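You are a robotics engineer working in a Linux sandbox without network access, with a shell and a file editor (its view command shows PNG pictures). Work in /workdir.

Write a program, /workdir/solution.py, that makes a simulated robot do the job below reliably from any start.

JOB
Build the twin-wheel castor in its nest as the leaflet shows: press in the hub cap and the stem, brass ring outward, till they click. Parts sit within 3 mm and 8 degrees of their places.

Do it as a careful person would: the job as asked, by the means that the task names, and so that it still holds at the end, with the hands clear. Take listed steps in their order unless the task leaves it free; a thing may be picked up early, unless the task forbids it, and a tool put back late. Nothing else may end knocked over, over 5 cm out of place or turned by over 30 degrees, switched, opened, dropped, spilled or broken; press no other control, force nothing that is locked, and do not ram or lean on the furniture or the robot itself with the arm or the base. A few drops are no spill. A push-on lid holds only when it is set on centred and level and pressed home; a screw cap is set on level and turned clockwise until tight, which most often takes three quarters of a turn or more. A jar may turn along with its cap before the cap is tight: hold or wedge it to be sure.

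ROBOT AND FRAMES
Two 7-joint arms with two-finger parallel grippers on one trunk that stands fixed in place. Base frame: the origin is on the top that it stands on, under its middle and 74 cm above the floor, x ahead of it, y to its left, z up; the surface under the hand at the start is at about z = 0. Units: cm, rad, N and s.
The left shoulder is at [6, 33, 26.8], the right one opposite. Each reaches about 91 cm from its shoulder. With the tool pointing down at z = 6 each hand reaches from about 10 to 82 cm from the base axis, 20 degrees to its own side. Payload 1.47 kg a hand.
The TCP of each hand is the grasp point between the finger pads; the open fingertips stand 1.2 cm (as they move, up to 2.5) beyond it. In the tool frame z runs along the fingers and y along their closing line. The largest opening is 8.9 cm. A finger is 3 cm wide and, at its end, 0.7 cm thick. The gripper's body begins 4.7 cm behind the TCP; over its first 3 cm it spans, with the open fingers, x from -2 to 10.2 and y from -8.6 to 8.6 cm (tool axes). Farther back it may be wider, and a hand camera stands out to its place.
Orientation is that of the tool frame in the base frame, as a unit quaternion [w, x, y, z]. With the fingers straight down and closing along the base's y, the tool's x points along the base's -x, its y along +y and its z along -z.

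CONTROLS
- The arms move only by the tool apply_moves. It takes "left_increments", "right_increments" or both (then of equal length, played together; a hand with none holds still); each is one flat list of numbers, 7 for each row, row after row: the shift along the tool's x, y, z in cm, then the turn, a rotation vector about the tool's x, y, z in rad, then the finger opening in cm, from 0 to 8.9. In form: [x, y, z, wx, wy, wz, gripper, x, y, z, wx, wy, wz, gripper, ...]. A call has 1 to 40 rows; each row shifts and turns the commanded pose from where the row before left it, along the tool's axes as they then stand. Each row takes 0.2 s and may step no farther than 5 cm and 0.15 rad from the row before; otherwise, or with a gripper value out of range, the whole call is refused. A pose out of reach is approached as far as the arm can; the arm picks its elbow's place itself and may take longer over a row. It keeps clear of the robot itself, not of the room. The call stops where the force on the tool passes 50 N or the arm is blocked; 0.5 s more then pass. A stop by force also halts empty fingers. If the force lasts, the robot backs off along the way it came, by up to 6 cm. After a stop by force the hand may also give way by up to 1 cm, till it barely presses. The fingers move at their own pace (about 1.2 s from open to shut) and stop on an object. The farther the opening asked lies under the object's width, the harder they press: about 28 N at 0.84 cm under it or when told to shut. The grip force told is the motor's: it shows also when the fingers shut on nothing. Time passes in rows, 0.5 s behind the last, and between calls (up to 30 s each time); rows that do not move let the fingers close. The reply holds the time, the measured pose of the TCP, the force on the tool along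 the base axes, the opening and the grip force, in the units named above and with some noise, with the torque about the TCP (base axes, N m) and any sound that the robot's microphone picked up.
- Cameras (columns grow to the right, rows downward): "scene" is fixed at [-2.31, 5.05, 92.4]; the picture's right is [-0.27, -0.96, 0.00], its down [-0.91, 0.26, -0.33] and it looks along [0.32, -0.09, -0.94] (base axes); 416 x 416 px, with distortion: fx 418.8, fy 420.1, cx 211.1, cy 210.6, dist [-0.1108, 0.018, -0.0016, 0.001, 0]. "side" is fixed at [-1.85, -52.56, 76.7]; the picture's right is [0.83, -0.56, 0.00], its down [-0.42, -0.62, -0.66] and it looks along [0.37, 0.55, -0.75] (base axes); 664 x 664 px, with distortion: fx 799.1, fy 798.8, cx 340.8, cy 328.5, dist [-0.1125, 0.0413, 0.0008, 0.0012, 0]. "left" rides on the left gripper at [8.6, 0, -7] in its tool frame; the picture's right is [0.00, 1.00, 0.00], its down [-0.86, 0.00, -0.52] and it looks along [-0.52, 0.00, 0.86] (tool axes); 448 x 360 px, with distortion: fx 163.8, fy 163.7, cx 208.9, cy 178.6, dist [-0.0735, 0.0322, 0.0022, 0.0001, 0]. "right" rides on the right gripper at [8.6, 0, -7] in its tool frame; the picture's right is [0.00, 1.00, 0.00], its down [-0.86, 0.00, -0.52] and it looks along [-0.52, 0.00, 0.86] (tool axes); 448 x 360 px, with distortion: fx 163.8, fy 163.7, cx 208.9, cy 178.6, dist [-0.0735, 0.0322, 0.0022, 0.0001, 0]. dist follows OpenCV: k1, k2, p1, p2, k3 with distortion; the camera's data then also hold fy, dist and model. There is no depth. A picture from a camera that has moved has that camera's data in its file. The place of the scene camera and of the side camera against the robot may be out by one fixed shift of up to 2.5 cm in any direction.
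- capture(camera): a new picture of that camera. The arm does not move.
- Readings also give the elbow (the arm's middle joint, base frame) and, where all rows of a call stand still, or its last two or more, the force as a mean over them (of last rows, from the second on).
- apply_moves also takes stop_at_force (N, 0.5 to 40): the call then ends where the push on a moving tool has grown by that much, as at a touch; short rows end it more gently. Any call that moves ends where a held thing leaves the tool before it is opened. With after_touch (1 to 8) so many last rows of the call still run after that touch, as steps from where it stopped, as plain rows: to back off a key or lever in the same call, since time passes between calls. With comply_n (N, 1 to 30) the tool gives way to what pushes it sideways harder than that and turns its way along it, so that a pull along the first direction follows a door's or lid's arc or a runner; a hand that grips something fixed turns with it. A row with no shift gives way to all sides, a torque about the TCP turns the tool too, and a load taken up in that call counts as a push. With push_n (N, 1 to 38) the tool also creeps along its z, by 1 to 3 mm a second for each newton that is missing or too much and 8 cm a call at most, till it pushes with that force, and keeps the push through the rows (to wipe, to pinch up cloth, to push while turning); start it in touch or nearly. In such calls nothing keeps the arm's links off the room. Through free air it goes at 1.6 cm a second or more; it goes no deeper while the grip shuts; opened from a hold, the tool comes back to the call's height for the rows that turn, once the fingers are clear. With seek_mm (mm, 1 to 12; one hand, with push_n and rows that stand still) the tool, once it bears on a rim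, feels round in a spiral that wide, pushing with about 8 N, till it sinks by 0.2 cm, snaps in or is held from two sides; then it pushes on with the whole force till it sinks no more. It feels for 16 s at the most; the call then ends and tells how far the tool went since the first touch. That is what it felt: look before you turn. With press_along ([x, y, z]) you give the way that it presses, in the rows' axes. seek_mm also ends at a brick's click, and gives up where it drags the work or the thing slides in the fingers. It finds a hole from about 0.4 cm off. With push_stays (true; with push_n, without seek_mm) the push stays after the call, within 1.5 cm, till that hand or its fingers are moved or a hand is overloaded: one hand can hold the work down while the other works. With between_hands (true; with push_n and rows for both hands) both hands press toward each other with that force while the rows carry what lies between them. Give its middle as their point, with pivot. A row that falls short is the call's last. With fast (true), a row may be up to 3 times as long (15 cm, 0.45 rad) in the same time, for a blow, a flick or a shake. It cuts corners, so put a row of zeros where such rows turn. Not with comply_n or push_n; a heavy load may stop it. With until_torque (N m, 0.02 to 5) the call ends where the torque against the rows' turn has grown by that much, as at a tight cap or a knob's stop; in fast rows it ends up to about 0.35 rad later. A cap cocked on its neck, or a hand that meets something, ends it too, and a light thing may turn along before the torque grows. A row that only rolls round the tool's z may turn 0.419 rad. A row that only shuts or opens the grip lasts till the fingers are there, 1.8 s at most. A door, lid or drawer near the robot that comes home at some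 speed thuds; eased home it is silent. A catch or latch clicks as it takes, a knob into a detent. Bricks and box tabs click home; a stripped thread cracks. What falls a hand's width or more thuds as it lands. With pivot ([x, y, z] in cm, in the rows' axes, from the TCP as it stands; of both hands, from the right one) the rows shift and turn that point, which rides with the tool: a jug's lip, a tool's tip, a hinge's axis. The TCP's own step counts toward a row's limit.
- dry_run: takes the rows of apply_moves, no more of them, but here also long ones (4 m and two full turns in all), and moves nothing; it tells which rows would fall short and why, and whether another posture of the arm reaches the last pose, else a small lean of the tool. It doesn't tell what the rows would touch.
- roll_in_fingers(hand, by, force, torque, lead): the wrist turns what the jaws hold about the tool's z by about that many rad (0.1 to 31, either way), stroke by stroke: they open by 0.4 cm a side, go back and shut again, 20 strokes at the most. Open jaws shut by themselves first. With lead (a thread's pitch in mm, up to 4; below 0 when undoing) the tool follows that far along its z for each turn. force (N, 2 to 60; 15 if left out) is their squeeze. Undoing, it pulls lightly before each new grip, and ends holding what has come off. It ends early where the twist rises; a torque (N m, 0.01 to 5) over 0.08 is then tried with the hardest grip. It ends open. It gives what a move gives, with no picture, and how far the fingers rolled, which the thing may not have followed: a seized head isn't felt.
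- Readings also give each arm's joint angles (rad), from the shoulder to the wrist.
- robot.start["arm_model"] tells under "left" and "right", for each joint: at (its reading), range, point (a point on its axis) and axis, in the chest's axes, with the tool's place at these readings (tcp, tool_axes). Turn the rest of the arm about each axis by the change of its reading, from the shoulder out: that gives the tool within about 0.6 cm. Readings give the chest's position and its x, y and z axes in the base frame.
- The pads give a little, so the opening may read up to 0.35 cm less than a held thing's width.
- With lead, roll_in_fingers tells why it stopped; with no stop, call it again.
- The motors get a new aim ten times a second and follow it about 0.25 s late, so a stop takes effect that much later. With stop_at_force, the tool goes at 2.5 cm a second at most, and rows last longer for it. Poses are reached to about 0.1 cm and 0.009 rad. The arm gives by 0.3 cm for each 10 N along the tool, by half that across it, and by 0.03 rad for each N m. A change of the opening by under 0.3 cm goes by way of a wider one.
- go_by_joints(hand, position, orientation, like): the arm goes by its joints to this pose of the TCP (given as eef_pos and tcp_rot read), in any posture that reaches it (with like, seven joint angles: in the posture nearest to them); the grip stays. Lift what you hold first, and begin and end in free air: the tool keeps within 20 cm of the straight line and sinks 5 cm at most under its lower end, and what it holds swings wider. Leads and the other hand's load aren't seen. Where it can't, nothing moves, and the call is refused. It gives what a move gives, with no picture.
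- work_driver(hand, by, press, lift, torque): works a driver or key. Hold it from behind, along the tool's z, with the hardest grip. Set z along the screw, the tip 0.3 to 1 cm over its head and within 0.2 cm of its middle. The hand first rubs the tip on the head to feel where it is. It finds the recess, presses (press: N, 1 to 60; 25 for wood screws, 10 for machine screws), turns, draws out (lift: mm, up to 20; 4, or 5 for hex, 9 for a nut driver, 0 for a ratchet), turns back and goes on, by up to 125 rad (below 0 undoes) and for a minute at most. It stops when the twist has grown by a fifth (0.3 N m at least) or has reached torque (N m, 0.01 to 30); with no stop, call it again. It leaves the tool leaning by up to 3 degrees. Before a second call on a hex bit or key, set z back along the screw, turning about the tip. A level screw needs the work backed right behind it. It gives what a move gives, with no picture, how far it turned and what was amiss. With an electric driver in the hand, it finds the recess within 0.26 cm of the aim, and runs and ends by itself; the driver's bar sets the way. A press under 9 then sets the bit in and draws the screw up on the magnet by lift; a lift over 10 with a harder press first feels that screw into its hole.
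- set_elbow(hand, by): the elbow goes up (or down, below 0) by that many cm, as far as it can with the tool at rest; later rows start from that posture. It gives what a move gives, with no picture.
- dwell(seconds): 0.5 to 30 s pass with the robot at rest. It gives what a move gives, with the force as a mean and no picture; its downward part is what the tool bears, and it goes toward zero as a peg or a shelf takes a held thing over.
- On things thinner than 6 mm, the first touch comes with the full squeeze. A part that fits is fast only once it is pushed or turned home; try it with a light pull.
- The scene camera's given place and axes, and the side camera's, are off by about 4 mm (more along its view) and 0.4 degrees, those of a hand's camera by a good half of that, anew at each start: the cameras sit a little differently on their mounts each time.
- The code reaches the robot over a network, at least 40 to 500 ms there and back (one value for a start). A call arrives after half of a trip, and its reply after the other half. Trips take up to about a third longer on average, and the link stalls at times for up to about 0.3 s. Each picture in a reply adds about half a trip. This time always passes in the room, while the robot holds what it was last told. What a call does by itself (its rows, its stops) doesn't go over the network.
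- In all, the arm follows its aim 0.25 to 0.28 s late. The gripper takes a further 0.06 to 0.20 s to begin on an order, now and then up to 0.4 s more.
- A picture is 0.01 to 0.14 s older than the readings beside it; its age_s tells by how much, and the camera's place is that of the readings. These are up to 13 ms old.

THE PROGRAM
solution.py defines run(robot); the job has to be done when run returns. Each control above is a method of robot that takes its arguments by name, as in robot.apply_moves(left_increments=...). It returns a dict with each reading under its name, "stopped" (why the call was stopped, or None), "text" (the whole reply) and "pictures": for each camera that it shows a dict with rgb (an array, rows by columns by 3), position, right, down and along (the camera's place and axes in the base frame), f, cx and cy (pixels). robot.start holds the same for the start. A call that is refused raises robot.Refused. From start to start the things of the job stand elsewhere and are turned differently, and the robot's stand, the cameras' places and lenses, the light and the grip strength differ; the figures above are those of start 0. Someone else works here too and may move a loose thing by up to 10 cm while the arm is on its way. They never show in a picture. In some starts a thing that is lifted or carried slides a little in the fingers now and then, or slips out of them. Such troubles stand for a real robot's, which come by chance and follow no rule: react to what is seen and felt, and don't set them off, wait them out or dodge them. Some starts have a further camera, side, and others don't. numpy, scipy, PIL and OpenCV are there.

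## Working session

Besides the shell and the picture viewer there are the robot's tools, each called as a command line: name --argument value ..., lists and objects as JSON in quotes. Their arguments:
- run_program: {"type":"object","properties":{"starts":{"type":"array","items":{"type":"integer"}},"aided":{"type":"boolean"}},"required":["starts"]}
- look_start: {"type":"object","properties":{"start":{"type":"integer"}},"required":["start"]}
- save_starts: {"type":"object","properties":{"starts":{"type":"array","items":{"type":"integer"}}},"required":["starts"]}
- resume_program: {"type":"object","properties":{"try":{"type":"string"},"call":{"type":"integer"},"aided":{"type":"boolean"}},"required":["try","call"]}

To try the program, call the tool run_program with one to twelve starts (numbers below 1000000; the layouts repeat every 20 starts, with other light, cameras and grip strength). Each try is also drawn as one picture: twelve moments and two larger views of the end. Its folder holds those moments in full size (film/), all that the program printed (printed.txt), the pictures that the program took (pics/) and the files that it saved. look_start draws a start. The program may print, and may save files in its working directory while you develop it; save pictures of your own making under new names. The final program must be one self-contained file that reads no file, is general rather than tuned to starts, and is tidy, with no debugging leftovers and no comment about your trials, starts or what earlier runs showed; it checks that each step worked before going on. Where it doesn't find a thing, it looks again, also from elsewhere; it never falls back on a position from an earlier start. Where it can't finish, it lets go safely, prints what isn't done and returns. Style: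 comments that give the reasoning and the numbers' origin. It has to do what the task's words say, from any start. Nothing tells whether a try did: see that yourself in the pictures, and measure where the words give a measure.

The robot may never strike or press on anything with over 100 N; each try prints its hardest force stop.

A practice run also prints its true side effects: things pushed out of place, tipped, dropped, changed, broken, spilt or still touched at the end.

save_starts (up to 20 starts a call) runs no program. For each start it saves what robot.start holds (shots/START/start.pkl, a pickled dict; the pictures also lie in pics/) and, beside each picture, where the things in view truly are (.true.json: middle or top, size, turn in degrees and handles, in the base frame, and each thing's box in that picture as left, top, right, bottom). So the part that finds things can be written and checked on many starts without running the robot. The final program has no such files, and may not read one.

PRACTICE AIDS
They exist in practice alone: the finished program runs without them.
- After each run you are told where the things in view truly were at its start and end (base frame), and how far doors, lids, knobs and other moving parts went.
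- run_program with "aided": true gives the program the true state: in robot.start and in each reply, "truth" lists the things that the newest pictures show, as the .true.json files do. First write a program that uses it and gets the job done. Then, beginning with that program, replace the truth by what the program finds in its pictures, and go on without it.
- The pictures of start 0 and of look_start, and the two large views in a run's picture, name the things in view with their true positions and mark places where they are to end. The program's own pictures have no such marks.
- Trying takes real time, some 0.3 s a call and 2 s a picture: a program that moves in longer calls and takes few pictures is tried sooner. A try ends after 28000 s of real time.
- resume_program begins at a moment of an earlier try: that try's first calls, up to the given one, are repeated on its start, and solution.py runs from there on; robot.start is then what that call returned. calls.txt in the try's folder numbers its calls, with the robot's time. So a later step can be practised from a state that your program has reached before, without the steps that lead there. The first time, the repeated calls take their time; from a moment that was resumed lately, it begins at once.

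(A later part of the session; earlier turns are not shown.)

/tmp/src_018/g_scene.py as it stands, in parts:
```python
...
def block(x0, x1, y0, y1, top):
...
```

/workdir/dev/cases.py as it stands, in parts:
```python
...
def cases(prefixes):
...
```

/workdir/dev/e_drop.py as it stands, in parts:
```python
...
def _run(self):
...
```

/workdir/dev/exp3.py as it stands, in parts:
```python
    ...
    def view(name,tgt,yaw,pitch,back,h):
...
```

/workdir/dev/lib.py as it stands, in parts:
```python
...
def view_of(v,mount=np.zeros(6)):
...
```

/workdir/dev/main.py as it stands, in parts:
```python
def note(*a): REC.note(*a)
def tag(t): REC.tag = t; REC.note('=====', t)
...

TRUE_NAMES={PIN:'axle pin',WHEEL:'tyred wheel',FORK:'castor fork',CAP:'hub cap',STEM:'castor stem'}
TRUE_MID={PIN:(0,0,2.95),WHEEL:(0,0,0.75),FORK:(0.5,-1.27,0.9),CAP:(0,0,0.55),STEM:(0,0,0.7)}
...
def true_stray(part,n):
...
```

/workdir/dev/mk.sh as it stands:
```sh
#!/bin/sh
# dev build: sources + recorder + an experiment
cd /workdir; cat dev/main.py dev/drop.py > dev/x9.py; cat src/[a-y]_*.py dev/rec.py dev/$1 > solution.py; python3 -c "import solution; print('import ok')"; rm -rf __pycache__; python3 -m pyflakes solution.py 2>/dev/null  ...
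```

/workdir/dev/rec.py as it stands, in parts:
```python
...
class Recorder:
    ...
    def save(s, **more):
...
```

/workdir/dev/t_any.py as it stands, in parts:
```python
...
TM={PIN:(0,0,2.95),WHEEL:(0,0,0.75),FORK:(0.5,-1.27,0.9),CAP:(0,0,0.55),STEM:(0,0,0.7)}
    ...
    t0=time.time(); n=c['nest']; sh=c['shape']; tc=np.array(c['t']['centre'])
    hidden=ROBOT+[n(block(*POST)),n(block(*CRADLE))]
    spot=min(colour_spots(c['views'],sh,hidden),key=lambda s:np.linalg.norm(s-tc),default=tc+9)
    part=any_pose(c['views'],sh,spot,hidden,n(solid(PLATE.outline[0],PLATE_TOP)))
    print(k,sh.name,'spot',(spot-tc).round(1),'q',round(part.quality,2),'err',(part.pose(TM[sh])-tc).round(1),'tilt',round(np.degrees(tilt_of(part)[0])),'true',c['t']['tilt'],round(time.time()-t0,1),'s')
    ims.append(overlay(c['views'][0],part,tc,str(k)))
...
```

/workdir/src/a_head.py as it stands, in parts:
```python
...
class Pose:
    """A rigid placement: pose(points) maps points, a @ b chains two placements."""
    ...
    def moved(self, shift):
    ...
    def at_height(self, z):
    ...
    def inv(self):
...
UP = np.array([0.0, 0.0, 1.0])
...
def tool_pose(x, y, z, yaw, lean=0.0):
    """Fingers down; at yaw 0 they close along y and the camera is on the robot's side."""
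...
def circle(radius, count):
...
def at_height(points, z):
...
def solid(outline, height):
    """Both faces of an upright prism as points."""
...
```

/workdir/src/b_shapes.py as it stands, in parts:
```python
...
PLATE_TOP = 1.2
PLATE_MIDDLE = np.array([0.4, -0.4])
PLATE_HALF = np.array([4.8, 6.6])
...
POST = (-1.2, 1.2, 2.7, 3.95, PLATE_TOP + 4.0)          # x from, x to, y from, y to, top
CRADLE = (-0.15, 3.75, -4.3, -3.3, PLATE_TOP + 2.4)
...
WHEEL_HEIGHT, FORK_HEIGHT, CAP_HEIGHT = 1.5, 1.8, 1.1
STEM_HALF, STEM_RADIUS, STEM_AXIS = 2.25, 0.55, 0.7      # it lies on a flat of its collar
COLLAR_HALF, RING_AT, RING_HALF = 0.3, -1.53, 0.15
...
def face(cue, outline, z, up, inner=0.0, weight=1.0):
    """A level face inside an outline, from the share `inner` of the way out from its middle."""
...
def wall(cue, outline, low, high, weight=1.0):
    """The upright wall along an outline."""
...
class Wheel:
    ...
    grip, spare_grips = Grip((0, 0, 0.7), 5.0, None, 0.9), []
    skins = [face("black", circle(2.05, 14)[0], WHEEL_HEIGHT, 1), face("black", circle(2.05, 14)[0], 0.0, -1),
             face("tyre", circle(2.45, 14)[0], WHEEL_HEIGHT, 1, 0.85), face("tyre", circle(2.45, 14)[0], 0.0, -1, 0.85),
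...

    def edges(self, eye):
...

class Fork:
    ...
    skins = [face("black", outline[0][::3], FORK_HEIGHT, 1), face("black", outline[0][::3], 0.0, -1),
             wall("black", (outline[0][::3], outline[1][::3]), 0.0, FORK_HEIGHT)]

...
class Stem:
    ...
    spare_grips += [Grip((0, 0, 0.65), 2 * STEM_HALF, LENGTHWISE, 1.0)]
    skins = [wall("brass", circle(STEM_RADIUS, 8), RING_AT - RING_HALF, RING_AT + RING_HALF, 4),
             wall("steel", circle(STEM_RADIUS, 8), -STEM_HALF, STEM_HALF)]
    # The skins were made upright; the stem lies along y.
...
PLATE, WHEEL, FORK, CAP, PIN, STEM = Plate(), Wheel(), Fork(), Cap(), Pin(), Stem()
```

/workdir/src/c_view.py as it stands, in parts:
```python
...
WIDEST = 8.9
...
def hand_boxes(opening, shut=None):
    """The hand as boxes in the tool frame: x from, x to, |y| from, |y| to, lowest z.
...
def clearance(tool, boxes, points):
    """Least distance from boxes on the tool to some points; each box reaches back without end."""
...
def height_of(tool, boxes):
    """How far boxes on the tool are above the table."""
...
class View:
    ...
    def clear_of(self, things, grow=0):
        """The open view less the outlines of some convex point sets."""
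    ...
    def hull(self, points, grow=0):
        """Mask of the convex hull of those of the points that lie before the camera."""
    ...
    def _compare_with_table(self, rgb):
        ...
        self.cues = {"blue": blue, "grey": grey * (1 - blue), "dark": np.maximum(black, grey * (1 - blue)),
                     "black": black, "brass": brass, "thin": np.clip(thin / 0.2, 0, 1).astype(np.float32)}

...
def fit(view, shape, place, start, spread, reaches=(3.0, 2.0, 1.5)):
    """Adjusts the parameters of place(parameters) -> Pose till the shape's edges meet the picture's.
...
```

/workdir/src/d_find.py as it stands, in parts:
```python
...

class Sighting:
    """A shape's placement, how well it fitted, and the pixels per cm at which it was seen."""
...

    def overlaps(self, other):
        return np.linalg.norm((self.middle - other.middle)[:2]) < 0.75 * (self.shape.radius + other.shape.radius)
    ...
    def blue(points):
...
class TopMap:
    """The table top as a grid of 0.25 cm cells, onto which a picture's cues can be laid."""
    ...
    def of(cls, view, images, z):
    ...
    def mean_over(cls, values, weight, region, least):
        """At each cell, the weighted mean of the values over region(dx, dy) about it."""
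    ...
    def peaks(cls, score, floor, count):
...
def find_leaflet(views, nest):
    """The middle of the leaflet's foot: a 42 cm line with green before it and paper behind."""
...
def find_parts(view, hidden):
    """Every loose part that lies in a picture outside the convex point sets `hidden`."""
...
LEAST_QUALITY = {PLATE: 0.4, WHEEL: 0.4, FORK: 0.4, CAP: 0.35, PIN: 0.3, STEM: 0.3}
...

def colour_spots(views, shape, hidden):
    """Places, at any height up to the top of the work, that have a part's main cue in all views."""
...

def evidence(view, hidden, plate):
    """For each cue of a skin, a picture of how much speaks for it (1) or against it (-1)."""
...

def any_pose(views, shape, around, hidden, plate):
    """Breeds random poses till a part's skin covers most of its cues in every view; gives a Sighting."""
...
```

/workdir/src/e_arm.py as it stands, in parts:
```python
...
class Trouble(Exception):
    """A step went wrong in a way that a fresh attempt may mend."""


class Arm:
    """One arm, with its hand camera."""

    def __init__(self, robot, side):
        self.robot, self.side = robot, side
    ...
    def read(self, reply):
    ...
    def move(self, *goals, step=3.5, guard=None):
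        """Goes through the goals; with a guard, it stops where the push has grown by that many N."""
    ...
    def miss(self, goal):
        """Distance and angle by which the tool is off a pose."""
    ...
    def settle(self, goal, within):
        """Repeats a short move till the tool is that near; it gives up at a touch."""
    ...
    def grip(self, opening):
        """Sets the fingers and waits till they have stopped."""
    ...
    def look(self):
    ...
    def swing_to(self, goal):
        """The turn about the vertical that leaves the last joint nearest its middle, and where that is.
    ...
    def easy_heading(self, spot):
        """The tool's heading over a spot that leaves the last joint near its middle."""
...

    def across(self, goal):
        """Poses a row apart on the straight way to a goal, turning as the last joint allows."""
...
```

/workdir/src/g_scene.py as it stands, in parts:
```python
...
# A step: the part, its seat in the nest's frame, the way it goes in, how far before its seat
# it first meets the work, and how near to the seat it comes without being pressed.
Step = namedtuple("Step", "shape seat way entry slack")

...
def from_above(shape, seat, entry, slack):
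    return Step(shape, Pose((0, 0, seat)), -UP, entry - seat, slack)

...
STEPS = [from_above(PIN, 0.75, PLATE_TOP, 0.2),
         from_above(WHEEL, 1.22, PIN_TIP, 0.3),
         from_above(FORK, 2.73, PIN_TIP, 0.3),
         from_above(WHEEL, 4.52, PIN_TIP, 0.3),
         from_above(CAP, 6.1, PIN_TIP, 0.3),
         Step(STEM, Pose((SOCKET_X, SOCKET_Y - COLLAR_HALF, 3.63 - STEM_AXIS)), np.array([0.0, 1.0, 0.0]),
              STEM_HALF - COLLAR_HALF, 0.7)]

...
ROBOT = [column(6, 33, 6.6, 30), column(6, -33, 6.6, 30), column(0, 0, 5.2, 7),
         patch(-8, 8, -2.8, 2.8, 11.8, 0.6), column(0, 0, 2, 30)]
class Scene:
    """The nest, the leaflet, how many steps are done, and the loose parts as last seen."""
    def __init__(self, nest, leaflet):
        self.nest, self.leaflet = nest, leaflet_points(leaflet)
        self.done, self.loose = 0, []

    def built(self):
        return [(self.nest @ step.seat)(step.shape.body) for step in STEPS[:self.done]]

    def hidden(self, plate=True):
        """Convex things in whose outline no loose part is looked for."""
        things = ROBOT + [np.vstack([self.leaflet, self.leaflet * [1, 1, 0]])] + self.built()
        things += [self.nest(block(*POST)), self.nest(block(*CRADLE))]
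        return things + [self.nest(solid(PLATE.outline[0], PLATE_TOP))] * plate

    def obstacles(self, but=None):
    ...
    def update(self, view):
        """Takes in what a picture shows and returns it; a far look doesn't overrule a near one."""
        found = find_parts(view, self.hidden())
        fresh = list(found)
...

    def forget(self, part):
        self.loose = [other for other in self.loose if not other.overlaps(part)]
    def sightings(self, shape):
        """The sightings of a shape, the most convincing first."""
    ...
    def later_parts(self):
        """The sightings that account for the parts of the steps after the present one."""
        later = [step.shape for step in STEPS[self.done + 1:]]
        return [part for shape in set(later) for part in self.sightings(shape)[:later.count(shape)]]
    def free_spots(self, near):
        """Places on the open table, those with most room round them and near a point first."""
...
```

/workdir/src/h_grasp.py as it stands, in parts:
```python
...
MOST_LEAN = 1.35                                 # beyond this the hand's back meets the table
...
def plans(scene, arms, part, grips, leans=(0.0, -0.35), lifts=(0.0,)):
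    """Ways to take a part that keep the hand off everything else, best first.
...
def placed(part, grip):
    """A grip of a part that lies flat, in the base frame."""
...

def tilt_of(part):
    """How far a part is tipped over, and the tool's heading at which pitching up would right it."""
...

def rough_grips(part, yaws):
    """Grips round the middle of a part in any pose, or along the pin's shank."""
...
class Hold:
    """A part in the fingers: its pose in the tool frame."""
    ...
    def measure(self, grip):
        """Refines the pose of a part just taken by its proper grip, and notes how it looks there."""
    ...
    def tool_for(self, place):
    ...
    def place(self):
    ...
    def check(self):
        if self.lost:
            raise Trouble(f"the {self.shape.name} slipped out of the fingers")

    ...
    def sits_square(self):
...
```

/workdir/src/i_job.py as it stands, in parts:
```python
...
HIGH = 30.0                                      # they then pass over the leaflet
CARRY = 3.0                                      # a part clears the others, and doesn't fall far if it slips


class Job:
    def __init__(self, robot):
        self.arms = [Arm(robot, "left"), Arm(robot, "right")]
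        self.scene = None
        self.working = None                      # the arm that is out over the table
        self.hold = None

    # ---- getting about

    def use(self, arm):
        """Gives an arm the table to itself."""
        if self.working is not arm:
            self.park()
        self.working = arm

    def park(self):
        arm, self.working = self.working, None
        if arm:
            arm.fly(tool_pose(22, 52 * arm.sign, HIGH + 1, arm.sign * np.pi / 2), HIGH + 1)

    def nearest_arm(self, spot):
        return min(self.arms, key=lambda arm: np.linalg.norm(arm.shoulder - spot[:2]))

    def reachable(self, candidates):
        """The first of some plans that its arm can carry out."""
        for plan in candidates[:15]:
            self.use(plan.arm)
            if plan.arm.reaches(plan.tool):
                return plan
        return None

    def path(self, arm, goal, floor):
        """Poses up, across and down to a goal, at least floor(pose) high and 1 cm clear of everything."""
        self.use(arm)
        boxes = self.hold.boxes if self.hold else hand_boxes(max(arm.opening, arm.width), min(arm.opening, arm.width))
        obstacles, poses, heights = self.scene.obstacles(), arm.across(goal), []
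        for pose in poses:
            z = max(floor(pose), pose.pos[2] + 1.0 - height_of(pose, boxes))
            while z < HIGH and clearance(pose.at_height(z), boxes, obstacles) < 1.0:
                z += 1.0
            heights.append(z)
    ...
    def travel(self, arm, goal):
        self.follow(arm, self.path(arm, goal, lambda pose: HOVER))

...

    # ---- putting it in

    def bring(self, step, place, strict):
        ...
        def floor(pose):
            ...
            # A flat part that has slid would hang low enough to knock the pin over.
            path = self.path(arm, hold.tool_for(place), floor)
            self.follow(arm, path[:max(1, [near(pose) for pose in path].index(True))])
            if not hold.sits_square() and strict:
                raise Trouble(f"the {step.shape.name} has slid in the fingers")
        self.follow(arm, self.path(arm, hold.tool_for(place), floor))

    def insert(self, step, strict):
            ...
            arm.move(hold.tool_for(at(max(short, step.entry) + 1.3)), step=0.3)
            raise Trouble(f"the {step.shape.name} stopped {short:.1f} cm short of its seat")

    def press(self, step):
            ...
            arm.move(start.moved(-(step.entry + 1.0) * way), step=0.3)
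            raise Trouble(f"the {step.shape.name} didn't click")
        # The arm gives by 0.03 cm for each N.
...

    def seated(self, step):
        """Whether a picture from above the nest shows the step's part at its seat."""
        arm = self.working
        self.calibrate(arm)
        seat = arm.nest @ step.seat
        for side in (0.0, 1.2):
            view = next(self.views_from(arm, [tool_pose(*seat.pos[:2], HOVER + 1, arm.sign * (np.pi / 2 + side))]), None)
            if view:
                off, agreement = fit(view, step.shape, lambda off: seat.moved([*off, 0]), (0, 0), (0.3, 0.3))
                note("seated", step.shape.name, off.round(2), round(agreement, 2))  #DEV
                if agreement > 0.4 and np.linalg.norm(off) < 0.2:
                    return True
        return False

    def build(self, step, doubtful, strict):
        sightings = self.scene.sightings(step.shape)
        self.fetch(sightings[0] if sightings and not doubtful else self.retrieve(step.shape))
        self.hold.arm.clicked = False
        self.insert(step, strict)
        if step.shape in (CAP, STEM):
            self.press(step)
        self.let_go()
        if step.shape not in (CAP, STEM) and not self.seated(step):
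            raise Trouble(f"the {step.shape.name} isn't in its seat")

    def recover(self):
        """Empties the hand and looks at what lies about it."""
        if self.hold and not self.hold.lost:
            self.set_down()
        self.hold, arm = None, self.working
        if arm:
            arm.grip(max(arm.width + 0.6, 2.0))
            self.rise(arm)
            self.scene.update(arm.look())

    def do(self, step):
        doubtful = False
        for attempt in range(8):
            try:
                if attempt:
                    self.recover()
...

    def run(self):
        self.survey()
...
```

View /workdir/v/a.png

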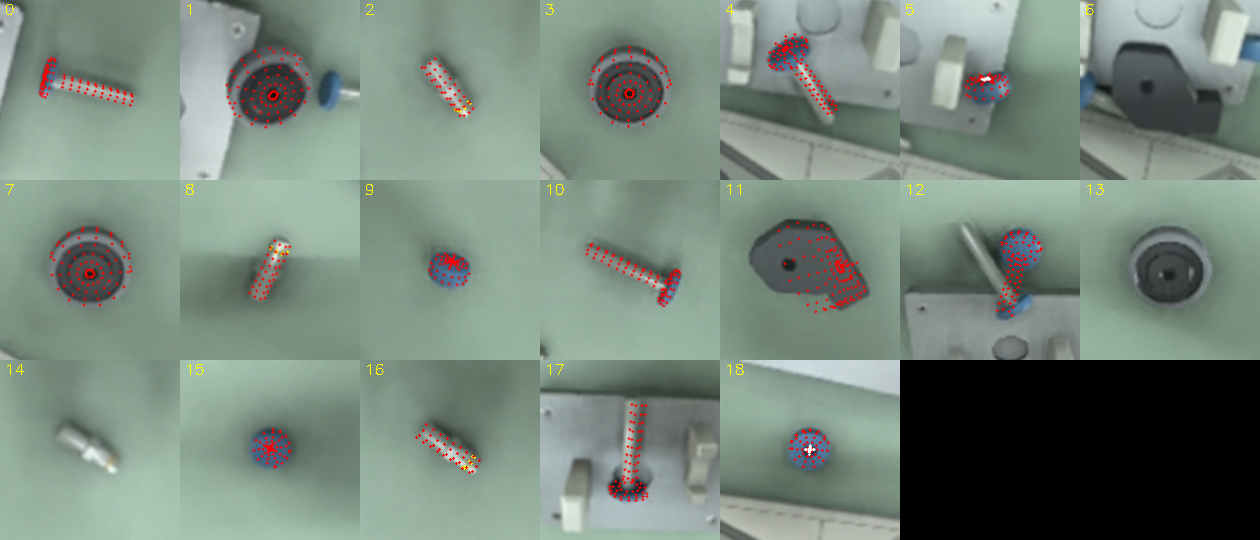

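```bash
cd /workdir; python3 - <<'E'
import re
p='src/b_shapes.py'; s=open(p).read()
s=re.sub(r'''    skins = \[face\("black", circle\(2.05.*?0\.1\)\]\n''','''    skins = [face("dark", circle(2.45, 14)[0], WHEEL_HEIGHT, 1), face("dark", circle(2.45, 14)[0], 0.0, -1),
             wall("dark", circle(2.5, 18), 0.05, WHEEL_HEIGHT - 0.05)]
''',s,flags=re.S,count=1)
s=s.replace('face("black"','face("dark"').replace('wall("black"','wall("dark"')
s=s.replace('''    skins = [wall("brass", circle(STEM_RADIUS, 8), RING_AT - RING_HALF, RING_AT + RING_HALF, 4),
             wall("steel", circle(STEM_RADIUS, 8), -STEM_HALF, STEM_HALF)]''','''    skins = [wall("steel", circle(STEM_RADIUS, 8), -STEM_HALF, STEM_HALF),
             wall("brass", circle(STEM_RADIUS, 8), RING_AT - RING_HALF, RING_AT + RING_HALF, 2)]''')
open(p,'w').write(s)
p='src/c_view.py'; s=open(p).read()
s=s.replace('''"black": black, "brass": brass, "thin"''','''"dim": np.clip((-ratio.mean(2) - 0.15) / 0.3, 0, 1) * (1 - blue),
                     "brass": brass, "thin"''')
open(p,'w').write(s)
p='src/d_find.py'; s=open(p).read()
i=s.index('def colour_spots'); j=s.index('def any_pose')
s=s[:i]+'''def evidence(view, scene):
    """For each cue of a skin, a picture of how much speaks for it (1) or against it (-1)."""
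    cues, on_plate = view.cues, view.hull(scene.plate, 1)
    # The cap's bore is a small dark spot in the blue.
    bore = cv2.morphologyEx(view.image[..., 2], cv2.MORPH_BLACKHAT, np.ones((11, 11))) / 0.4
    # On the plate, which is grey itself, greyness tells nothing.
    shares = {"blue": cues["blue"], "brass": 2 * cues["brass"], "bore": bore, "plain": 1 - bore,
              "dark": np.where(on_plate, cues["dim"], cues["dark"]),
              "steel": np.where(on_plate, cues["thin"] * (1 - cues["blue"]), 1.4 * cues["grey"])}
    usable = view.clear_of(scene.hidden() + [part.body for part in scene.later_parts()], 1)
    return {cue: (2 * np.clip(share, 0, 1) - 1) * usable for cue, share in shares.items()}


def colour_spots(views, shape, scene):
    """Places, at any height up to the top of the work, that have a part's main cue in all views."""
    cue = shape.skins[0].cue
    radius = {"dark": 1.8, "blue": 0.7, "steel": 0.7}[cue]
    pictures = [evidence(view, scene)[cue] for view in views]
    heights, scores = np.arange(0.8, 8, 0.7), []
    for z in heights:
        maps = [TopMap.of(view, [picture], z)[0] for view, picture in zip(views, pictures)]
        # One view alone doesn't tell the height, so it counts less than two that agree.
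        mean = np.sum(maps, axis=0) / np.maximum(np.count_nonzero(maps, axis=0), 3).astype(np.float32)
        scores.append(TopMap.mean_over(mean, np.ones_like(mean), lambda x, y: np.hypot(x, y) < radius, 1.0))
    scores = np.array(scores) * (TopMap.x > 4)
    return [np.r_[peak, heights[scores[:, TopMap.x[:, 0] == peak[0], TopMap.y[0] == peak[1]].argmax()]]
            for peak in TopMap.peaks(scores.max(0), 0.05, 4)]


'''+s[j:]
s=s.replace("def any_pose(views, shape, around, hidden, plate):","def any_pose(views, shape, around, scene):").replace("evidence(view, hidden, plate)","evidence(view, scene)")
open(p,'w').write(s)
p='src/g_scene.py'; s=open(p).read()
s=s.replace('''        self.done, self.loose = 0, []
''','''        self.done, self.loose = 0, []

    @property
    def plate(self):
        return self.nest(solid(PLATE.outline[0], PLATE_TOP))
''')
s=s.replace('''    def hidden(self, plate=True):''','''    def hidden(self):''')
s=s.replace('''        things += [self.nest(block(*POST)), self.nest(block(*CRADLE))]
        return things + [self.nest(solid(PLATE.outline[0], PLATE_TOP))] * plate
''','''        return things + [self.nest(block(*POST)), self.nest(block(*CRADLE))]
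''')
s=s.replace("find_parts(view, self.hidden())","find_parts(view, self.hidden() + [self.plate])")
open(p,'w').write(s)
p='dev/t_any.py'; s=open(p).read()
i=s.index("    hidden=ROBOT"); j=s.index("    print(k")
s=s[:i]+'''    sc=Scene(n,find_leaflet([view_of(r) for r in c['d']['views'][:2]],n))
    others=[t for t in c['d']['views'][c['idx'][-1]]['truth'] if t['name'] in NAMES and np.linalg.norm(t['centre']-tc)>0.3 and NAMES[t['name']]is not PIN]
    sc.later_parts=lambda: [Sighting(NAMES[t['name']],Pose(np.array(t['centre'])-TM[NAMES[t['name']]]),1,1) for t in others]
    spots=colour_spots(c['views'],sh,sc); spot=min(spots,key=lambda s:np.linalg.norm(s-tc),default=tc+9)
    part=any_pose(c['views'],sh,spot,sc); print([i for i,s in enumerate(spots) if s is spot],len(spots),end=' ')
'''+s[j:]
open(p,'w').write(s)
E
cd dev; python3 t_any.py 023
```

```text
[0] 1 0 axle pin spot [ 2.6 -0.2  0.7] q 0.37 err [-0.   0.  -0.1] tilt 98 true 99 9.5 s
[0] 2 1 wheel spot [-0.1  0.   0.7] q 0.59 err [-0.2 -0.1 -0.6] tilt 20 true 18 11.6 s
[2] 4 2 stem spot [-0.1  0.4  0.1] q 0.45 err [ 0.  -0.1 -0.1] tilt 1 true 90 6.5 s
[0] 4 3 wheel spot [-0.1  0.   0.7] q 0.66 err [-0.1  0.  -0.2] tilt 9 true 0 7.6 s
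[0] 1 4 axle pin spot [-2.  -1.7  1.1] q 0.28 err [-0.2  0.  -0.4] tilt 107 true 103 8.1 s
[0] 2 5 hub cap spot [-0.1  0.2 -0.2] q 0.26 err [-0.  -0.2 -0. ] tilt 82 true 82 7.5 s
[0] 4 6 fork spot [-0.3 -0.6  0.8] q 0.37 err [-0.1 -0.1 -0.1] tilt 174 true 90 10.3 s
[0] 3 7 wheel spot [-0.2 -0.   0.7] q 0.64 err [-0.   0.1 -0.2] tilt 7 true 0 7.7 s
[3] 4 8 stem spot [-0.1  0.1  0.1] q 0.4 err [ 0.1 -0.  -0.2] tilt 1 true 90 5.3 s
[0] 1 9 hub cap spot [ 0.4 -0.1  0.3] q 0.54 err [ 0.   0.  -0.1] tilt 87 true 82 8.6 s
[0] 1 10 axle pin spot [-2.8  0.2  0.7] q 0.32 err [-0.   0.  -0.1] tilt 99 true 99 8.5 s
[0] 4 11 fork spot [-0.4 -0.5  0.6] q 0.6 err [ 0.1 -0.  -0.1] tilt 5 true 90 10.2 s
[0] 1 12 axle pin spot [2.1 1.6 0.8] q 0.34 err [-0.   0.  -0.1] tilt 115 true 112 8.6 s
[0] 4 13 wheel spot [0.1 0.2 0.7] q 0.72 err [ 0.   0.  -0.2] tilt 10 true 0 7.6 s
[0] 4 14 stem spot [-0.2  0.2  0.1] q 0.4 err [ 0.1 -0.  -0.1] tilt 1 true 90 5.6 s
[0] 2 15 hub cap spot [-0.2 -0.1  0.2] q 0.76 err [ 0.  -0.1 -0.2] tilt 25 true 0 7.1 s
[1] 4 16 stem spot [-0.3  0.2  0.1] q 0.4 err [ 0.1 -0.  -0.1] tilt 1 true 90 6.0 s
[0] 1 17 axle pin spot [-2.8 -0.3  0.4] q 0.32 err [-0.1 -0.3 -0.2] tilt 94 true 94 8.2 s
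[0] 2 18 hub cap spot [-0.1  0.   0.2] q 0.6 err [ 0.  0. -0.] tilt 154 true 180 9.0 s
```

View /workdir/v/a.png

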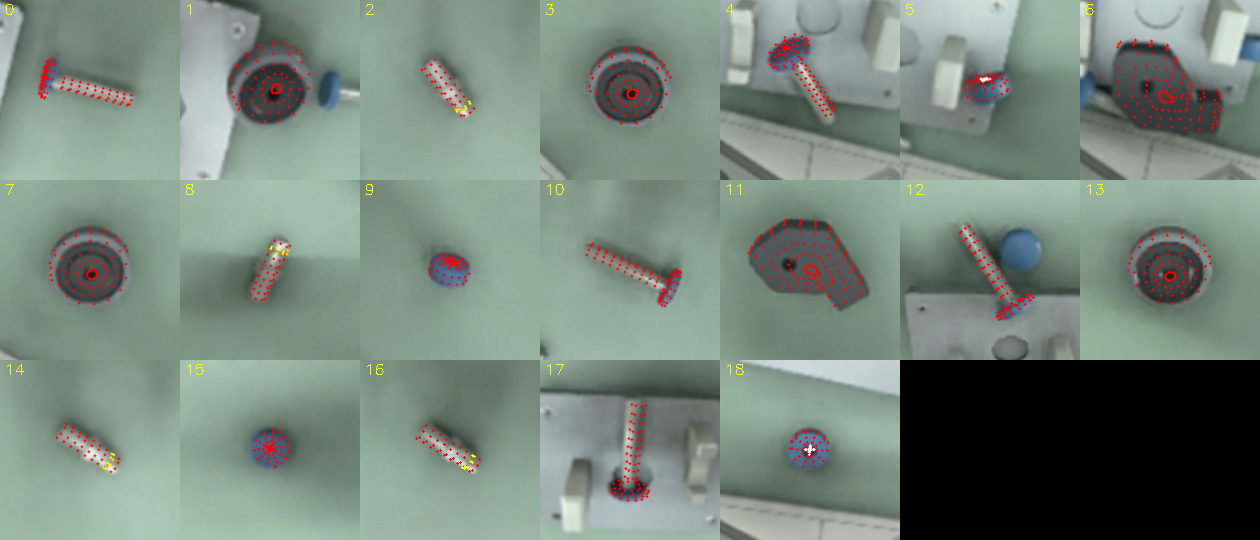

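```bash
cd /workdir; cp -r src /tmp/src_023; python3 - <<'E'
p='src/e_arm.py'; s=open(p).read()
s=s.replace('''    """A step went wrong in a way that a fresh attempt may mend."""

''','''    """A step went wrong in a way that a fresh attempt may mend."""


class Astray(Trouble):
    """A trouble after which the part may lie anywhere and any way up."""

''')
i=s.index('    def across(')
s=s[:i]+'''    def across(self, goal, detour=None):
        """Poses a row apart on the way to a goal, turning as the last joint allows.

        A detour leads by the middle of the arm's reach, with that share of the turn done before it.
        """
        start, swing = self.tool, self.swing_to(goal)[0]
        corners = [(*start.pos, start.yaw, start.lean), (*goal.pos, start.yaw + swing, goal.lean)]
        if detour is not None:
            corners.insert(1, (32, 12 * self.sign, goal.pos[2], start.yaw + detour * swing, 0.0))
        poses = []
        for begin, end in zip(corners, corners[1:]):
            change = np.subtract(end, begin)
            count = int(max(np.linalg.norm(change[:3]) / 3.3, np.linalg.norm(change[3:]) / 0.13))
            poses += [tool_pose(*values) for values in np.linspace(begin, end, count + 2)]
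        return poses

    def manages(self, path):
        """Asks the robot whether it can follow a path, of which a call takes up to 40 rows."""
        stride = len(path) // 30 + 1
        rows = self.rows(path[:-4:stride] + path[-4:], 60.0, 3.0)
        reply = self.robot.dry_run(**{f"{self.side}_increments": [float(n) for row in rows for n in row]})
        return not any("fall short" in key for key in reply)
'''
open(p,'w').write(s)

p='src/g_scene.py'; s=open(p).read()
s=s.replace('''    def forget(self, part):''','''    def lies_flat(self, part):
        """Whether a part found by any_pose lies right way up on the table.

        That finds a squat part's tilt only to 0.5 rad, but one that is propped up has its middle higher.
        """
        on_plate = np.all(abs(self.nest.inv(part.body)[:, :2] - PLATE_MIDDLE) < PLATE_HALF - 0.3, axis=1).any()
        return part.tilt[0] < 0.6 and part.middle[2] < part.shape.middle[2] + 0.3 and not on_plate

    def forget(self, part):''')
s=s.replace('''        later = [step.shape for step in STEPS[self.done + 1:]]''','''        later = [step.shape for step in STEPS[self.done + 1:]]''')
open(p,'w').write(s)

p='src/h_grasp.py'; s=open(p).read()
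i=s.index('def tilt_of'); j=s.index('def rough_grips')
s=s[:i]+s[j:]
s=s.replace('raise Trouble(f"the {self.shape.name} slipped','raise Astray(f"the {self.shape.name} slipped')
open(p,'w').write(s)

p='src/d_find.py'; s=open(p).read()
s=s.replace('''    def overlaps(self, other):''','''    @property
    def tilt(self):
        """How far the part is tipped over, and the tool's heading at which pitching up would right it."""
        axis = self.pose.rot[:, 1 if self.shape is STEM else 2]
        if self.shape is WHEEL and axis[2] < 0:
            axis = -axis                         # both faces are alike
        tilt = abs(np.arcsin(axis[2])) if self.shape is STEM else np.arccos(axis[2])
        if self.shape is FORK and tilt > ON_ITS_BACK:
            axis = self.pose.rot[:, 1]           # over its neck's end, held by its parallel sides
        return tilt, np.arctan2(-axis[1], -axis[0])

    def overlaps(self, other):''')
s=s.replace('''class Sighting:''','''ON_ITS_BACK = 2.5                                # the tilt beyond which a part counts as upside down


class Sighting:''')
s=s.replace('''        scores.append(TopMap.mean_over(mean, np.ones_like(mean), lambda x, y: np.hypot(x, y) < radius, 1.0))
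''','''        inside, around = (TopMap.mean_over(mean, np.ones_like(mean), region, 1.0) for region in
                          (lambda x, y: np.hypot(x, y) < radius, lambda x, y: abs(np.hypot(x, y) - radius - 2.5) < 0.5))
        scores.append(np.minimum(inside, -around))
''')
open(p,'w').write(s)

p='src/i_job.py'; s=open(p).read()
i=s.index('class Job:'); j=s.index('    # ---- putting it in')
s=s[:i]+'''class Job:
    def __init__(self, robot):
        self.arms = [Arm(robot, "left"), Arm(robot, "right")]
        self.scene = None
        self.working = None                      # the arm that is out over the table
        self.hold = None

    # ---- getting about

    def use(self, arm):
        """Gives an arm the table to itself."""
        if self.working not in (None, arm):
            self.park(self.working)
        self.working = arm

    def park(self, arm):
        self.travel(arm, tool_pose(22, 52 * arm.sign, 25, arm.sign * np.pi / 2))
        self.working = None

    def nearest_arm(self, spot):
        return min(self.arms, key=lambda arm: np.linalg.norm(arm.shoulder - spot[:2]))

    def route(self, arm, goal, floor=lambda pose: HOVER, then=()):
        """Poses up, across and down to a goal, at least floor(pose) high and 1 cm clear of everything.

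        None if the arm can't follow them, or can't go on through the poses `then`.
        """
        self.use(arm)
        boxes = self.hold.boxes if self.hold else hand_boxes(max(arm.opening, arm.width), min(arm.opening, arm.width))
        obstacles = self.scene.obstacles()

        def least_height(pose):
            z = max(floor(pose), pose.pos[2] + 1.0 - height_of(pose, boxes))
            while z < HIGH and clearance(pose.at_height(z), boxes, obstacles) < 1.0:
                z += 1.0
            return z

        for detour in (None, 0.0, 1.0):
            poses = arm.across(goal, detour)
            heights = np.array([least_height(pose) for pose in poses])
            heights[[0, -1]] = np.maximum(heights[[0, -1]], (arm.tool.pos[2], goal.pos[2]))
            # Neighbouring poses count too, and the path goes up and down only once.
            heights = ndimage.maximum_filter1d(heights, 3)
            heights = np.minimum(np.maximum.accumulate(heights), np.maximum.accumulate(heights[::-1])[::-1])
            path = [pose.at_height(z) for pose, z in zip(poses, heights)] + [goal]
            if arm.manages(path + list(then)):
                return path
        return None

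    def follow(self, arm, path):
        if not path:
            raise Trouble(f"the {arm.side} hand can't reach where it has to go")
        arm.move(*path)
        if self.hold:
            self.hold.check()
        if arm.stopped or arm.miss(path[-1])[0] > 1.0:
            raise Trouble(f"the {arm.side} hand didn't get where it was sent")

    def travel(self, arm, goal):
        self.follow(arm, self.route(arm, goal))

    def rise(self, arm):
        arm.move(arm.tool.at_height(max(HOVER + 1, arm.tool.pos[2])))

    # ---- looking

    def views_from(self, arm, poses):
        """Pictures from those of the poses that the hand can take up."""
        arm.opening, obstacles = WIDEST, self.scene.obstacles()
        for pose in poses:
            path = clearance(pose, hand_boxes(WIDEST), obstacles) > 0.8 and self.route(arm, pose)
            if path:
                self.follow(arm, path)
                yield arm.look()

    def survey(self):
        """Finds the nest, the leaflet and the parts from above the leaflet's top."""
        for x, y, yaw in ((27, 19, 0.0), (20, 12, 0.0), (30, 24, 0.5), (30, 14, 1.2)):
            for arm in self.arms[::-1]:
                arm.opening, goal = 2.0, tool_pose(x, 2 + y * arm.sign, HIGH - 1, yaw * arm.sign)
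                arm.move(*[pose.at_height(max(HIGH, pose.pos[2])) for pose in arm.across(goal)], goal)
            views = [arm.look() for arm in self.arms]
            nest = max(filter(None, map(find_nest, views)), key=lambda sighting: sighting.quality, default=None)
            leaflet = nest and nest.quality > LEAST_QUALITY[PLATE] and find_leaflet(views, nest.pose)
            if leaflet:
                break
        else:
            raise Trouble("the nest and the leaflet aren't to be found")
        self.scene = Scene(nest.pose, leaflet)
        for view in views:
            self.scene.update(view)
        self.park(self.arms[0])
        self.arms = [arm for arm in self.arms[::-1] if self.calibrate(arm)]
        if not self.arms:
            raise Trouble("the screws of the nest's plate can't be made out")

    def calibrate(self, arm):
        """Looks at the plate from four sides and two heights; tells whether the views agree."""
        for first in (0.35, 0.0, 0.7):
            middle = self.scene.nest(PLATE.middle)[:2]
            poses = [tool_pose(*middle, z, arm.sign * (first + quarter * np.pi / 2))
                     for quarter, z in ((0, 17), (0, 10), (1, 10), (2, 17), (2, 10), (3, 10))]
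            mount, nest, agreeing = calibrate(list(self.views_from(arm, poses)), self.scene.nest)
            note("calibrated", arm.side, nest.pos[:2].round(2), round(nest.yaw, 4), agreeing)  #DEV
            if agreeing >= 10:
                arm.mount, arm.nest, self.scene.nest = mount, nest, nest
                return True
        return False

    def inspect(self, shape, spot):
        """The pose of a part that may lie any way up, from four looks round a spot."""
        arm, views = self.nearest_arm(spot), []
        for height in (max(HOVER + 1, spot[2] + 8), 20):
            if len(views) < 3:
                views += self.views_from(arm, [tool_pose(*spot[:2], height, arm.easy_heading(spot) + side)
                                               for side in (-2.2, -0.75, 0.75, 2.2)])
        if len(views) < 2:
            return None
        # A round part may have rolled on a little.
        near = [seen for seen in colour_spots(views, shape, self.scene) if np.linalg.norm((seen - spot)[:2]) < 6]
        part = any_pose(views, shape, min(near, key=lambda seen: np.linalg.norm(seen - spot), default=spot), self.scene)
        true_stray(part, len(views))  #DEV
        return part if part.quality > 0.2 else None

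    def search(self, shape):
        """Looks for a part from one place after another, on the table and on the nest."""
        x, y = self.scene.nest.pos[:2]
        # A place: x, y, z, and how far the hand is turned from its easy heading.
        for places in ([(x, y, 20, -1.5), (x, y, 20, 1.5), (28, y + 16, HIGH, 0), (28, y - 16, HIGH, 0)],
                       [(30, 32, HIGH, 1.5), (38, 20, HIGH, -1.5), (38, -14, HIGH, 1.5), (30, -30, HIGH, -1.5)],
                       [(x, y, 14, -2.4), (x, y, 14, 0), (x, y, 14, 2.4), (20, 0, 22, 0)]):
            views = []
            for arm in sorted(self.arms, key=lambda arm: arm is not self.working):
                views += self.views_from(arm, [tool_pose(*place, arm.easy_heading(place) + side)
                                               for *place, side in places if self.nearest_arm(place) is arm])
            for view in views:
                self.scene.update(view)
            later = self.scene.later_parts()
            spots = [part.middle for part in self.scene.sightings(shape) if part not in later][:1]
            spots += colour_spots(views, shape, self.scene)
            note("spots", np.round(spots, 1).tolist())  #DEV
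            for spot in spots[:3]:
                part = self.inspect(shape, spot)
                if part:
                    return part
        raise Astray(f"the {shape.name} isn't to be found")

    # ---- taking a part and setting it down

    def reachable(self, candidates):
        """The first of some plans that its arm can carry out."""
        for plan in candidates[:15]:
            plan.arm.opening = plan.opening
            if self.route(plan.arm, plan.tool.moved(3.0 * UP), then=[plan.tool, plan.tool.moved(9.0 * UP)]):
                return plan
        return None

    def take(self, part, plan, tolerance):
        arm, above = plan.arm, plan.tool.moved(3.0 * UP)
        self.travel(arm, above)
        arm.grip(plan.opening)
        arm.settle(above, 0.12)
        self.scene.forget(part)
        arm.move(plan.tool, step=0.3, guard=5)
        if arm.stopped:
            raise Trouble(f"the fingers met something beside the {part.shape.name}")
        arm.settle(plan.tool, 0.1)
        arm.grip(0)
        if arm.width < 0.5 or abs(arm.width - plan.grip.width) > tolerance:
            raise Trouble(f"the fingers shut at {arm.width} cm, not on the {part.shape.name}")
        self.hold = Hold(arm, part)

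    def let_go(self, by=1.2):
        arm, self.hold = self.hold.arm, None
        arm.grip(arm.width + by)
        self.rise(arm)

    def lifted(self, height):
        """The floor for a route that keeps the held part's lowest point at a height."""
        return lambda pose: pose.pos[2] + height - pose(self.hold.pose(self.hold.shape.body))[:, 2].min()

    def set_down(self, pitch=0.0):
        """Sets the held part on a free spot of the table, pitched by that much; returns the spot."""
        hold, arm = self.hold, self.hold.arm
        obstacles = self.scene.obstacles()
        spots = [spot for spot in self.scene.free_spots(hold.place.pos) if np.linalg.norm(spot[:2] - arm.shoulder) < 50]
        for spot, side in product(spots[:24:2], (0, 1.2, -1.2, 1.9, -1.9)):
            tool = tool_pose(0, 0, 0, arm.easy_heading(spot) + side, arm.tool.lean + pitch)
            tool = tool.moved(spot - (tool @ hold.pose)(hold.shape.middle))
            tool = tool.at_height(self.lifted(-0.3)(tool))
            tool = tool.moved(max(0.15 - height_of(tool, hand_boxes(hold.width)), 0) * UP)
            upright = tool_pose(*tool.pos[:2], HOVER + 3, tool.yaw)
            # The wrist's links, 25 cm behind the TCP, reach out 12 cm.
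            path = (np.linalg.norm(obstacles - tool([0, 0, -25]), axis=1).min() > 13
                    and min(clearance(pose, hand_boxes(WIDEST), obstacles) for pose in (tool, upright)) > 1.0
                    and self.route(arm, tool.moved(CARRY * UP), self.lifted(CARRY),
                                   then=[tool, tool.at_height(HOVER + 1), upright]))
            if path:
                break
        else:
            raise Trouble(f"there is no room to set the {hold.shape.name} down")
        self.follow(arm, path)
        arm.move(tool, step=0.15, guard=3)
        note("set down", spot, "lean", round(arm.tool.lean, 2), "z", arm.tool.pos[2], "low", hold.place(hold.shape.body)[:, 2].min().round(2), bool(arm.stopped))  #DEV
        self.let_go(by=3.0)
        arm.move(upright)
        return spot + hold.shape.middle[2] * UP

    def move_away(self, part, plan, pitch=0.0):
        """Lifts a part out of wherever it lies and sets it on the open table."""
        note("move away", part.shape.name, plan.arm.side, "lean", round(plan.tool.lean, 2), "pitch", round(pitch, 2), "w", round(plan.grip.width, 1))  #DEV
        self.take(part, plan, tolerance=WIDEST)
        arm = plan.arm
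        arm.move(arm.tool.moved(2.0 * UP), step=0.3, guard=6)
        if arm.stopped and not self.hold.lost:
            self.let_go()
            raise Astray(f"the {part.shape.name} is caught on something")
        return self.set_down(pitch)

    def retrieve(self, shape):
        """Finds a part that has fallen or is missing, and leaves it right way up on the table."""
        part = self.search(shape)
        for _ in range(6):
            later = self.scene.later_parts()
            self.scene.loose = [other for other in self.scene.loose if other in later or
                                (other.shape is not shape and not other.overlaps(part))] + [part]
            if self.scene.lies_flat(part):
                return part
            tilt, heading = part.tilt
            # A pin topples from a small tilt; the flat parts fall back on their face from 50 degrees.
            pitch = 0.0 if shape is STEM or tilt < (0.25 if shape is PIN else 0.9) else min(tilt - 0.1, 1.95)
            any_way = heading + np.radians(np.arange(0, 360, 30))
            yaws = [heading] if tilt < ON_ITS_BACK or shape is FORK else any_way
            leans = [lean for lean in (-0.3, -0.45, -0.6) if lean + pitch <= MOST_LEAN + 0.01]
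            plan = pitch and self.reachable(plans(self.scene, self.arms, part, rough_grips(part, yaws), leans))
            for yaws in ([heading, heading + np.pi], any_way):
                if not plan:
                    pitch = 0.0
                    plan = self.reachable(plans(self.scene, self.arms, part, rough_grips(part, yaws), lifts=(0, 0.25, 0.5)))
            if not plan:
                raise Astray(f"there is no room to take the fallen {shape.name}")
            part = self.inspect(shape, self.move_away(part, plan, pitch)) or self.search(shape)
        raise Astray(f"the {shape.name} won't lie right way up")

    def make_room(self, part):
        """Moves a part that can't be taken by its proper grip, or else one of its neighbours."""
        for other in sorted(self.scene.loose, key=lambda other: np.linalg.norm(other.middle - part.middle)):
            if np.linalg.norm(other.middle - part.middle) < 9:
                grips = [placed(other, grip) for grip in [other.shape.grip] + other.shape.spare_grips]
                plan = self.reachable(plans(self.scene, self.arms, other, grips, lifts=(0, 0.25)))
                if plan:
                    self.move_away(other, plan)
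                    break
        raise Trouble(f"there was no room to take the {part.shape.name}")

    def fetch(self, part):
        """Looks at a part from just above and takes it by its proper grip."""
        shape = part.shape

        def proper(arms):
            return self.reachable(plans(self.scene, arms, part, [placed(part, shape.grip)]))

        plan = proper(self.arms)
        if plan:
            arm = plan.arm
            self.travel(arm, plan.tool.at_height(HOVER))
            view = arm.look()
        else:
            arm = self.nearest_arm(part.middle)
            view = next(self.views_from(arm, [tool_pose(*part.middle[:2], z, arm.easy_heading(part.middle) + side)
                                              for z in (HOVER + 1, 20) for side in (0, 1.2, -1.2)]), None)
        self.scene.forget(part)
        seen = view and [new for new in self.scene.update(view) if new.shape is shape and new.overlaps(part)]
        if not seen:
            raise Trouble(f"the {shape.name} isn't where it was seen")
        part = seen[0]
        self.take(part, proper([arm]) or proper(self.arms) or self.make_room(part), tolerance=0.3)
        self.hold.measure(shape.grip)

'''+s[j:]
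s=s.replace('''            path = self.path(arm, hold.tool_for(place), floor)
            self.follow(arm, path[:max(1, [near(pose) for pose in path].index(True))])
            if not hold.sits_square() and strict:
                raise Trouble(f"the {step.shape.name} has slid in the fingers")
        self.follow(arm, self.path(arm, hold.tool_for(place), floor))''','''            path = self.route(arm, hold.tool_for(place), floor)
            self.follow(arm, path and path[:max(1, [near(pose) for pose in path].index(True))])
            if not hold.sits_square() and strict:
                raise Astray(f"the {step.shape.name} has slid in the fingers")
        self.follow(arm, self.route(arm, hold.tool_for(place), floor))''')
s=s.replace('raise Trouble(f"the {step.shape.name} stopped','raise Astray(f"the {step.shape.name} stopped')
s=s.replace('''raise Trouble(f"the {step.shape.name} didn't click")''','''raise Astray(f"the {step.shape.name} didn't click")''')
i=s.index('    def seated(')
s=s[:i]+'''    def seated(self, step):
        """Whether a picture from above the nest shows the step's part at its seat."""
        arm = self.working if self.working in self.arms else self.arms[0]
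        seat = arm.nest @ step.seat
        poses = [tool_pose(*seat.pos[:2], HOVER + 1, arm.sign * (np.pi / 2 + side)) for side in (0.0, 1.2, -1.2)]
        for view in self.views_from(arm, poses):
            off, agreement = fit(view, step.shape, lambda off: seat.moved([*off, 0]), (0, 0), (0.3, 0.3))
            note("seated", step.shape.name, off.round(2), round(agreement, 2))  #DEV
            if agreement > 0.4 and np.linalg.norm(off) < 0.2:
                return True
        return False

    def build(self, step, part, strict):
        self.fetch(part)
        self.hold.arm.clicked = False
        self.insert(step, strict)
        if step.clicks:
            self.press(step)
        self.let_go()
        if not step.clicks and not self.seated(step):
            raise Astray(f"the {step.shape.name} isn't in its seat")

    # ---- step by step

    def empty_hand(self):
        """Sets down what the hand still holds, draws it back and looks at what lies about it."""
        if self.hold and not self.hold.lost:
            self.set_down()
        self.hold, arm = None, self.working
        if arm:
            arm.grip(max(arm.width + 0.6, 2.0))
            self.rise(arm)
            self.scene.update(arm.look())

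    def do(self, number, astray=False):
        """Carries out a step, with fresh attempts after each trouble; tells whether it is done."""
        step, scene = STEPS[number], self.scene
        for attempt in range(ATTEMPTS):
            scene.done = number
            try:
                if attempt:
                    self.empty_hand()
                if astray and not step.clicks and self.seated(step):
                    break
                known = [] if astray else scene.sightings(step.shape)
                part = known[0] if known else self.retrieve(step.shape)
                # A falling part may have upset the one before it.
                if astray and number and not STEPS[number - 1].clicks and not self.seated(STEPS[number - 1]):
                    if not self.do(number - 1, astray=True):
                        return False
                self.build(step, part, strict=attempt < 3)
                break
            except Trouble as trouble:
                print(f"Step {number + 1}: {trouble}.")
                note("TROUBLE", trouble)  #DEV
                astray = isinstance(trouble, Astray) or attempt >= 3
        else:
            return False
        scene.done = number + 1
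        return True

    def withdraw(self):
        """Leaves the hands empty and clear of the work."""
        try:
            if self.hold:
                self.empty_hand()
        except Trouble:
            if self.hold:
                arm = self.hold.arm
                arm.move(arm.tool.at_height(self.lifted(0.0)(arm.tool)), step=0.3, guard=3)
                self.let_go()
        if self.working:
            self.park(self.working)


def run(robot):
    job = Job(robot)
    try:
        job.survey()
        for number in range(len(STEPS)):
            tag(STEPS[number].shape.name)  #DEV
            if not job.do(number):
                break
    except (Trouble, robot.Refused) as trouble:
        print(f"Stopped: {trouble}.")
    try:
        job.withdraw()
    except (Trouble, robot.Refused) as trouble:
        print(f"While drawing back: {trouble}.")
    missing = [step.shape.name for step in STEPS[job.scene.done if job.scene else 0:]]
    print(f"Not put in: {', '.join(missing)}." if missing else "The castor is built.")
'''
s=s.replace('''CARRY = 3.0 ''','''ATTEMPTS = 8                                     # at one step
CARRY = 3.0 ''')
open(p,'w').write(s)

p='src/g_scene.py'; s=open(p).read()
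s=s.replace('''# it first meets the work, and how near to the seat it comes without being pressed.
Step = namedtuple("Step", "shape seat way entry slack")''','''# it first meets the work, how near to the seat it comes unpressed, and whether it clicks home.
Step = namedtuple("Step", "shape seat way entry slack clicks")''')
s=s.replace("entry - seat, slack)","entry - seat, slack, shape is CAP)").replace("STEM_HALF - COLLAR_HALF, 0.7)]","STEM_HALF - COLLAR_HALF, 0.7, True)]")
open(p,'w').write(s)

p='dev/main.py'; s=open(p).read()
i=s.index('def run('); j=s.index('TRUE_NAMES=')
s=s[:i]+'''_run = run; _init = Job.__init__
def __init__(self, robot): _init(self, robot); REC.arms = list(self.arms)
Job.__init__ = __init__
def run(robot):
    global REC
    REC = Recorder(robot); REC.tag = 'survey'
    try: _run(REC)
    except Exception: print(_tb.format_exc()[-700:])
    REC.save(mounts={a.side: a.mount for a in REC.arms}, nests={a.side: a.nest and (a.nest.pos, a.nest.yaw) for a in REC.arms})

'''+s[j:]
s=s.replace("tilt_of(part)[0]","part.tilt[0]")
open(p,'w').write(s)
p='dev/drop.py'; s=open(p).read(); s=s.replace("self.path(","self.route("); open(p,'w').write(s)
p='dev/t_any.py'; s=open(p).read(); s=s.replace("tilt_of(part)[0]","part.tilt[0]"); open(p,'w').write(s)
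E
dev/mk.sh main.py; cd dev; python3 - <<'E'
from t_any import *
for k,c in enumerate(cases(['023'])):
    n=c['nest']; sh=c['shape']; tc=np.array(c['t']['centre'])
    sc=Scene(n,find_leaflet([view_of(r) for r in c['d']['views'][:2]],n))
    others=[t for t in c['d']['views'][c['idx'][-1]]['truth'] if t['name'] in NAMES and np.linalg.norm(t['centre']-tc)>0.3 and NAMES[t['name']]is not PIN]
    sc.later_parts=lambda: [Sighting(NAMES[t['name']],Pose(np.array(t['centre'])-TM[NAMES[t['name']]]),1,1) for t in others]
    print(k,sh.name,[(s-tc).round(0).tolist() for s in colour_spots(c['views'],sh,sc)])
E
```

```text
import ok
0 axle pin [[3.0, -0.0, 1.0]]
1 wheel [[-0.0, 0.0, 1.0], [-23.0, -2.0, 6.0]]
2 stem [[-0.0, 0.0, 0.0], [5.0, 13.0, 0.0], [11.0, 12.0, 1.0], [9.0, 21.0, 0.0]]
3 wheel [[-0.0, 0.0, 1.0], [22.0, 8.0, 6.0], [21.0, 7.0, 7.0]]
4 axle pin [[-2.0, -2.0, 1.0]]
5 hub cap [[-0.0, 0.0, -0.0], [4.0, -9.0, 0.0]]
6 fork [[-0.0, -1.0, 1.0], [-32.0, 14.0, 4.0], [-31.0, 13.0, 4.0], [-29.0, 12.0, 5.0]]
7 wheel [[-0.0, -0.0, 1.0], [-16.0, 9.0, 1.0], [-12.0, 8.0, 0.0]]
8 stem [[1.0, -0.0, 0.0], [-0.0, 0.0, 0.0], [0.0, 9.0, 0.0], [-8.0, 9.0, 0.0]]
9 hub cap [[0.0, -0.0, 0.0]]
10 axle pin [[-3.0, 0.0, 1.0]]
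11 fork [[-0.0, -0.0, 1.0], [32.0, 8.0, 5.0], [30.0, 7.0, 5.0], [28.0, 7.0, 6.0]]
12 axle pin [[2.0, 2.0, 1.0]]
13 wheel [[0.0, 0.0, 1.0], [-6.0, 28.0, 0.0], [-19.0, 2.0, 7.0], [-19.0, -3.0, 7.0]]
14 stem [[-0.0, 0.0, 0.0], [-2.0, 11.0, 0.0], [4.0, 11.0, 0.0], [2.0, 11.0, 0.0]]
15 hub cap [[-0.0, -0.0, 0.0], [-8.0, 30.0, 0.0]]
16 stem [[9.0, 8.0, 0.0], [-0.0, 0.0, 0.0], [16.0, 8.0, 0.0], [13.0, 8.0, 0.0]]
17 axle pin [[-3.0, -0.0, 0.0]]
18 hub cap [[-0.0, 0.0, 0.0], [4.0, 0.0, 7.0]]
```

```bash
cd /workdir; python3 - <<'E'
p='src/i_job.py'; s=open(p).read()
s=s.replace('''        arm, above = plan.arm, plan.tool.moved(3.0 * UP)
        self.travel(arm, above)''','''        arm, above = plan.arm, plan.tool.moved(3.0 * UP)
        arm.opening = plan.opening
        self.travel(arm, above)''')
open(p,'w').write(s)
E
dev/mk.sh main.py
```

```text
import ok
```

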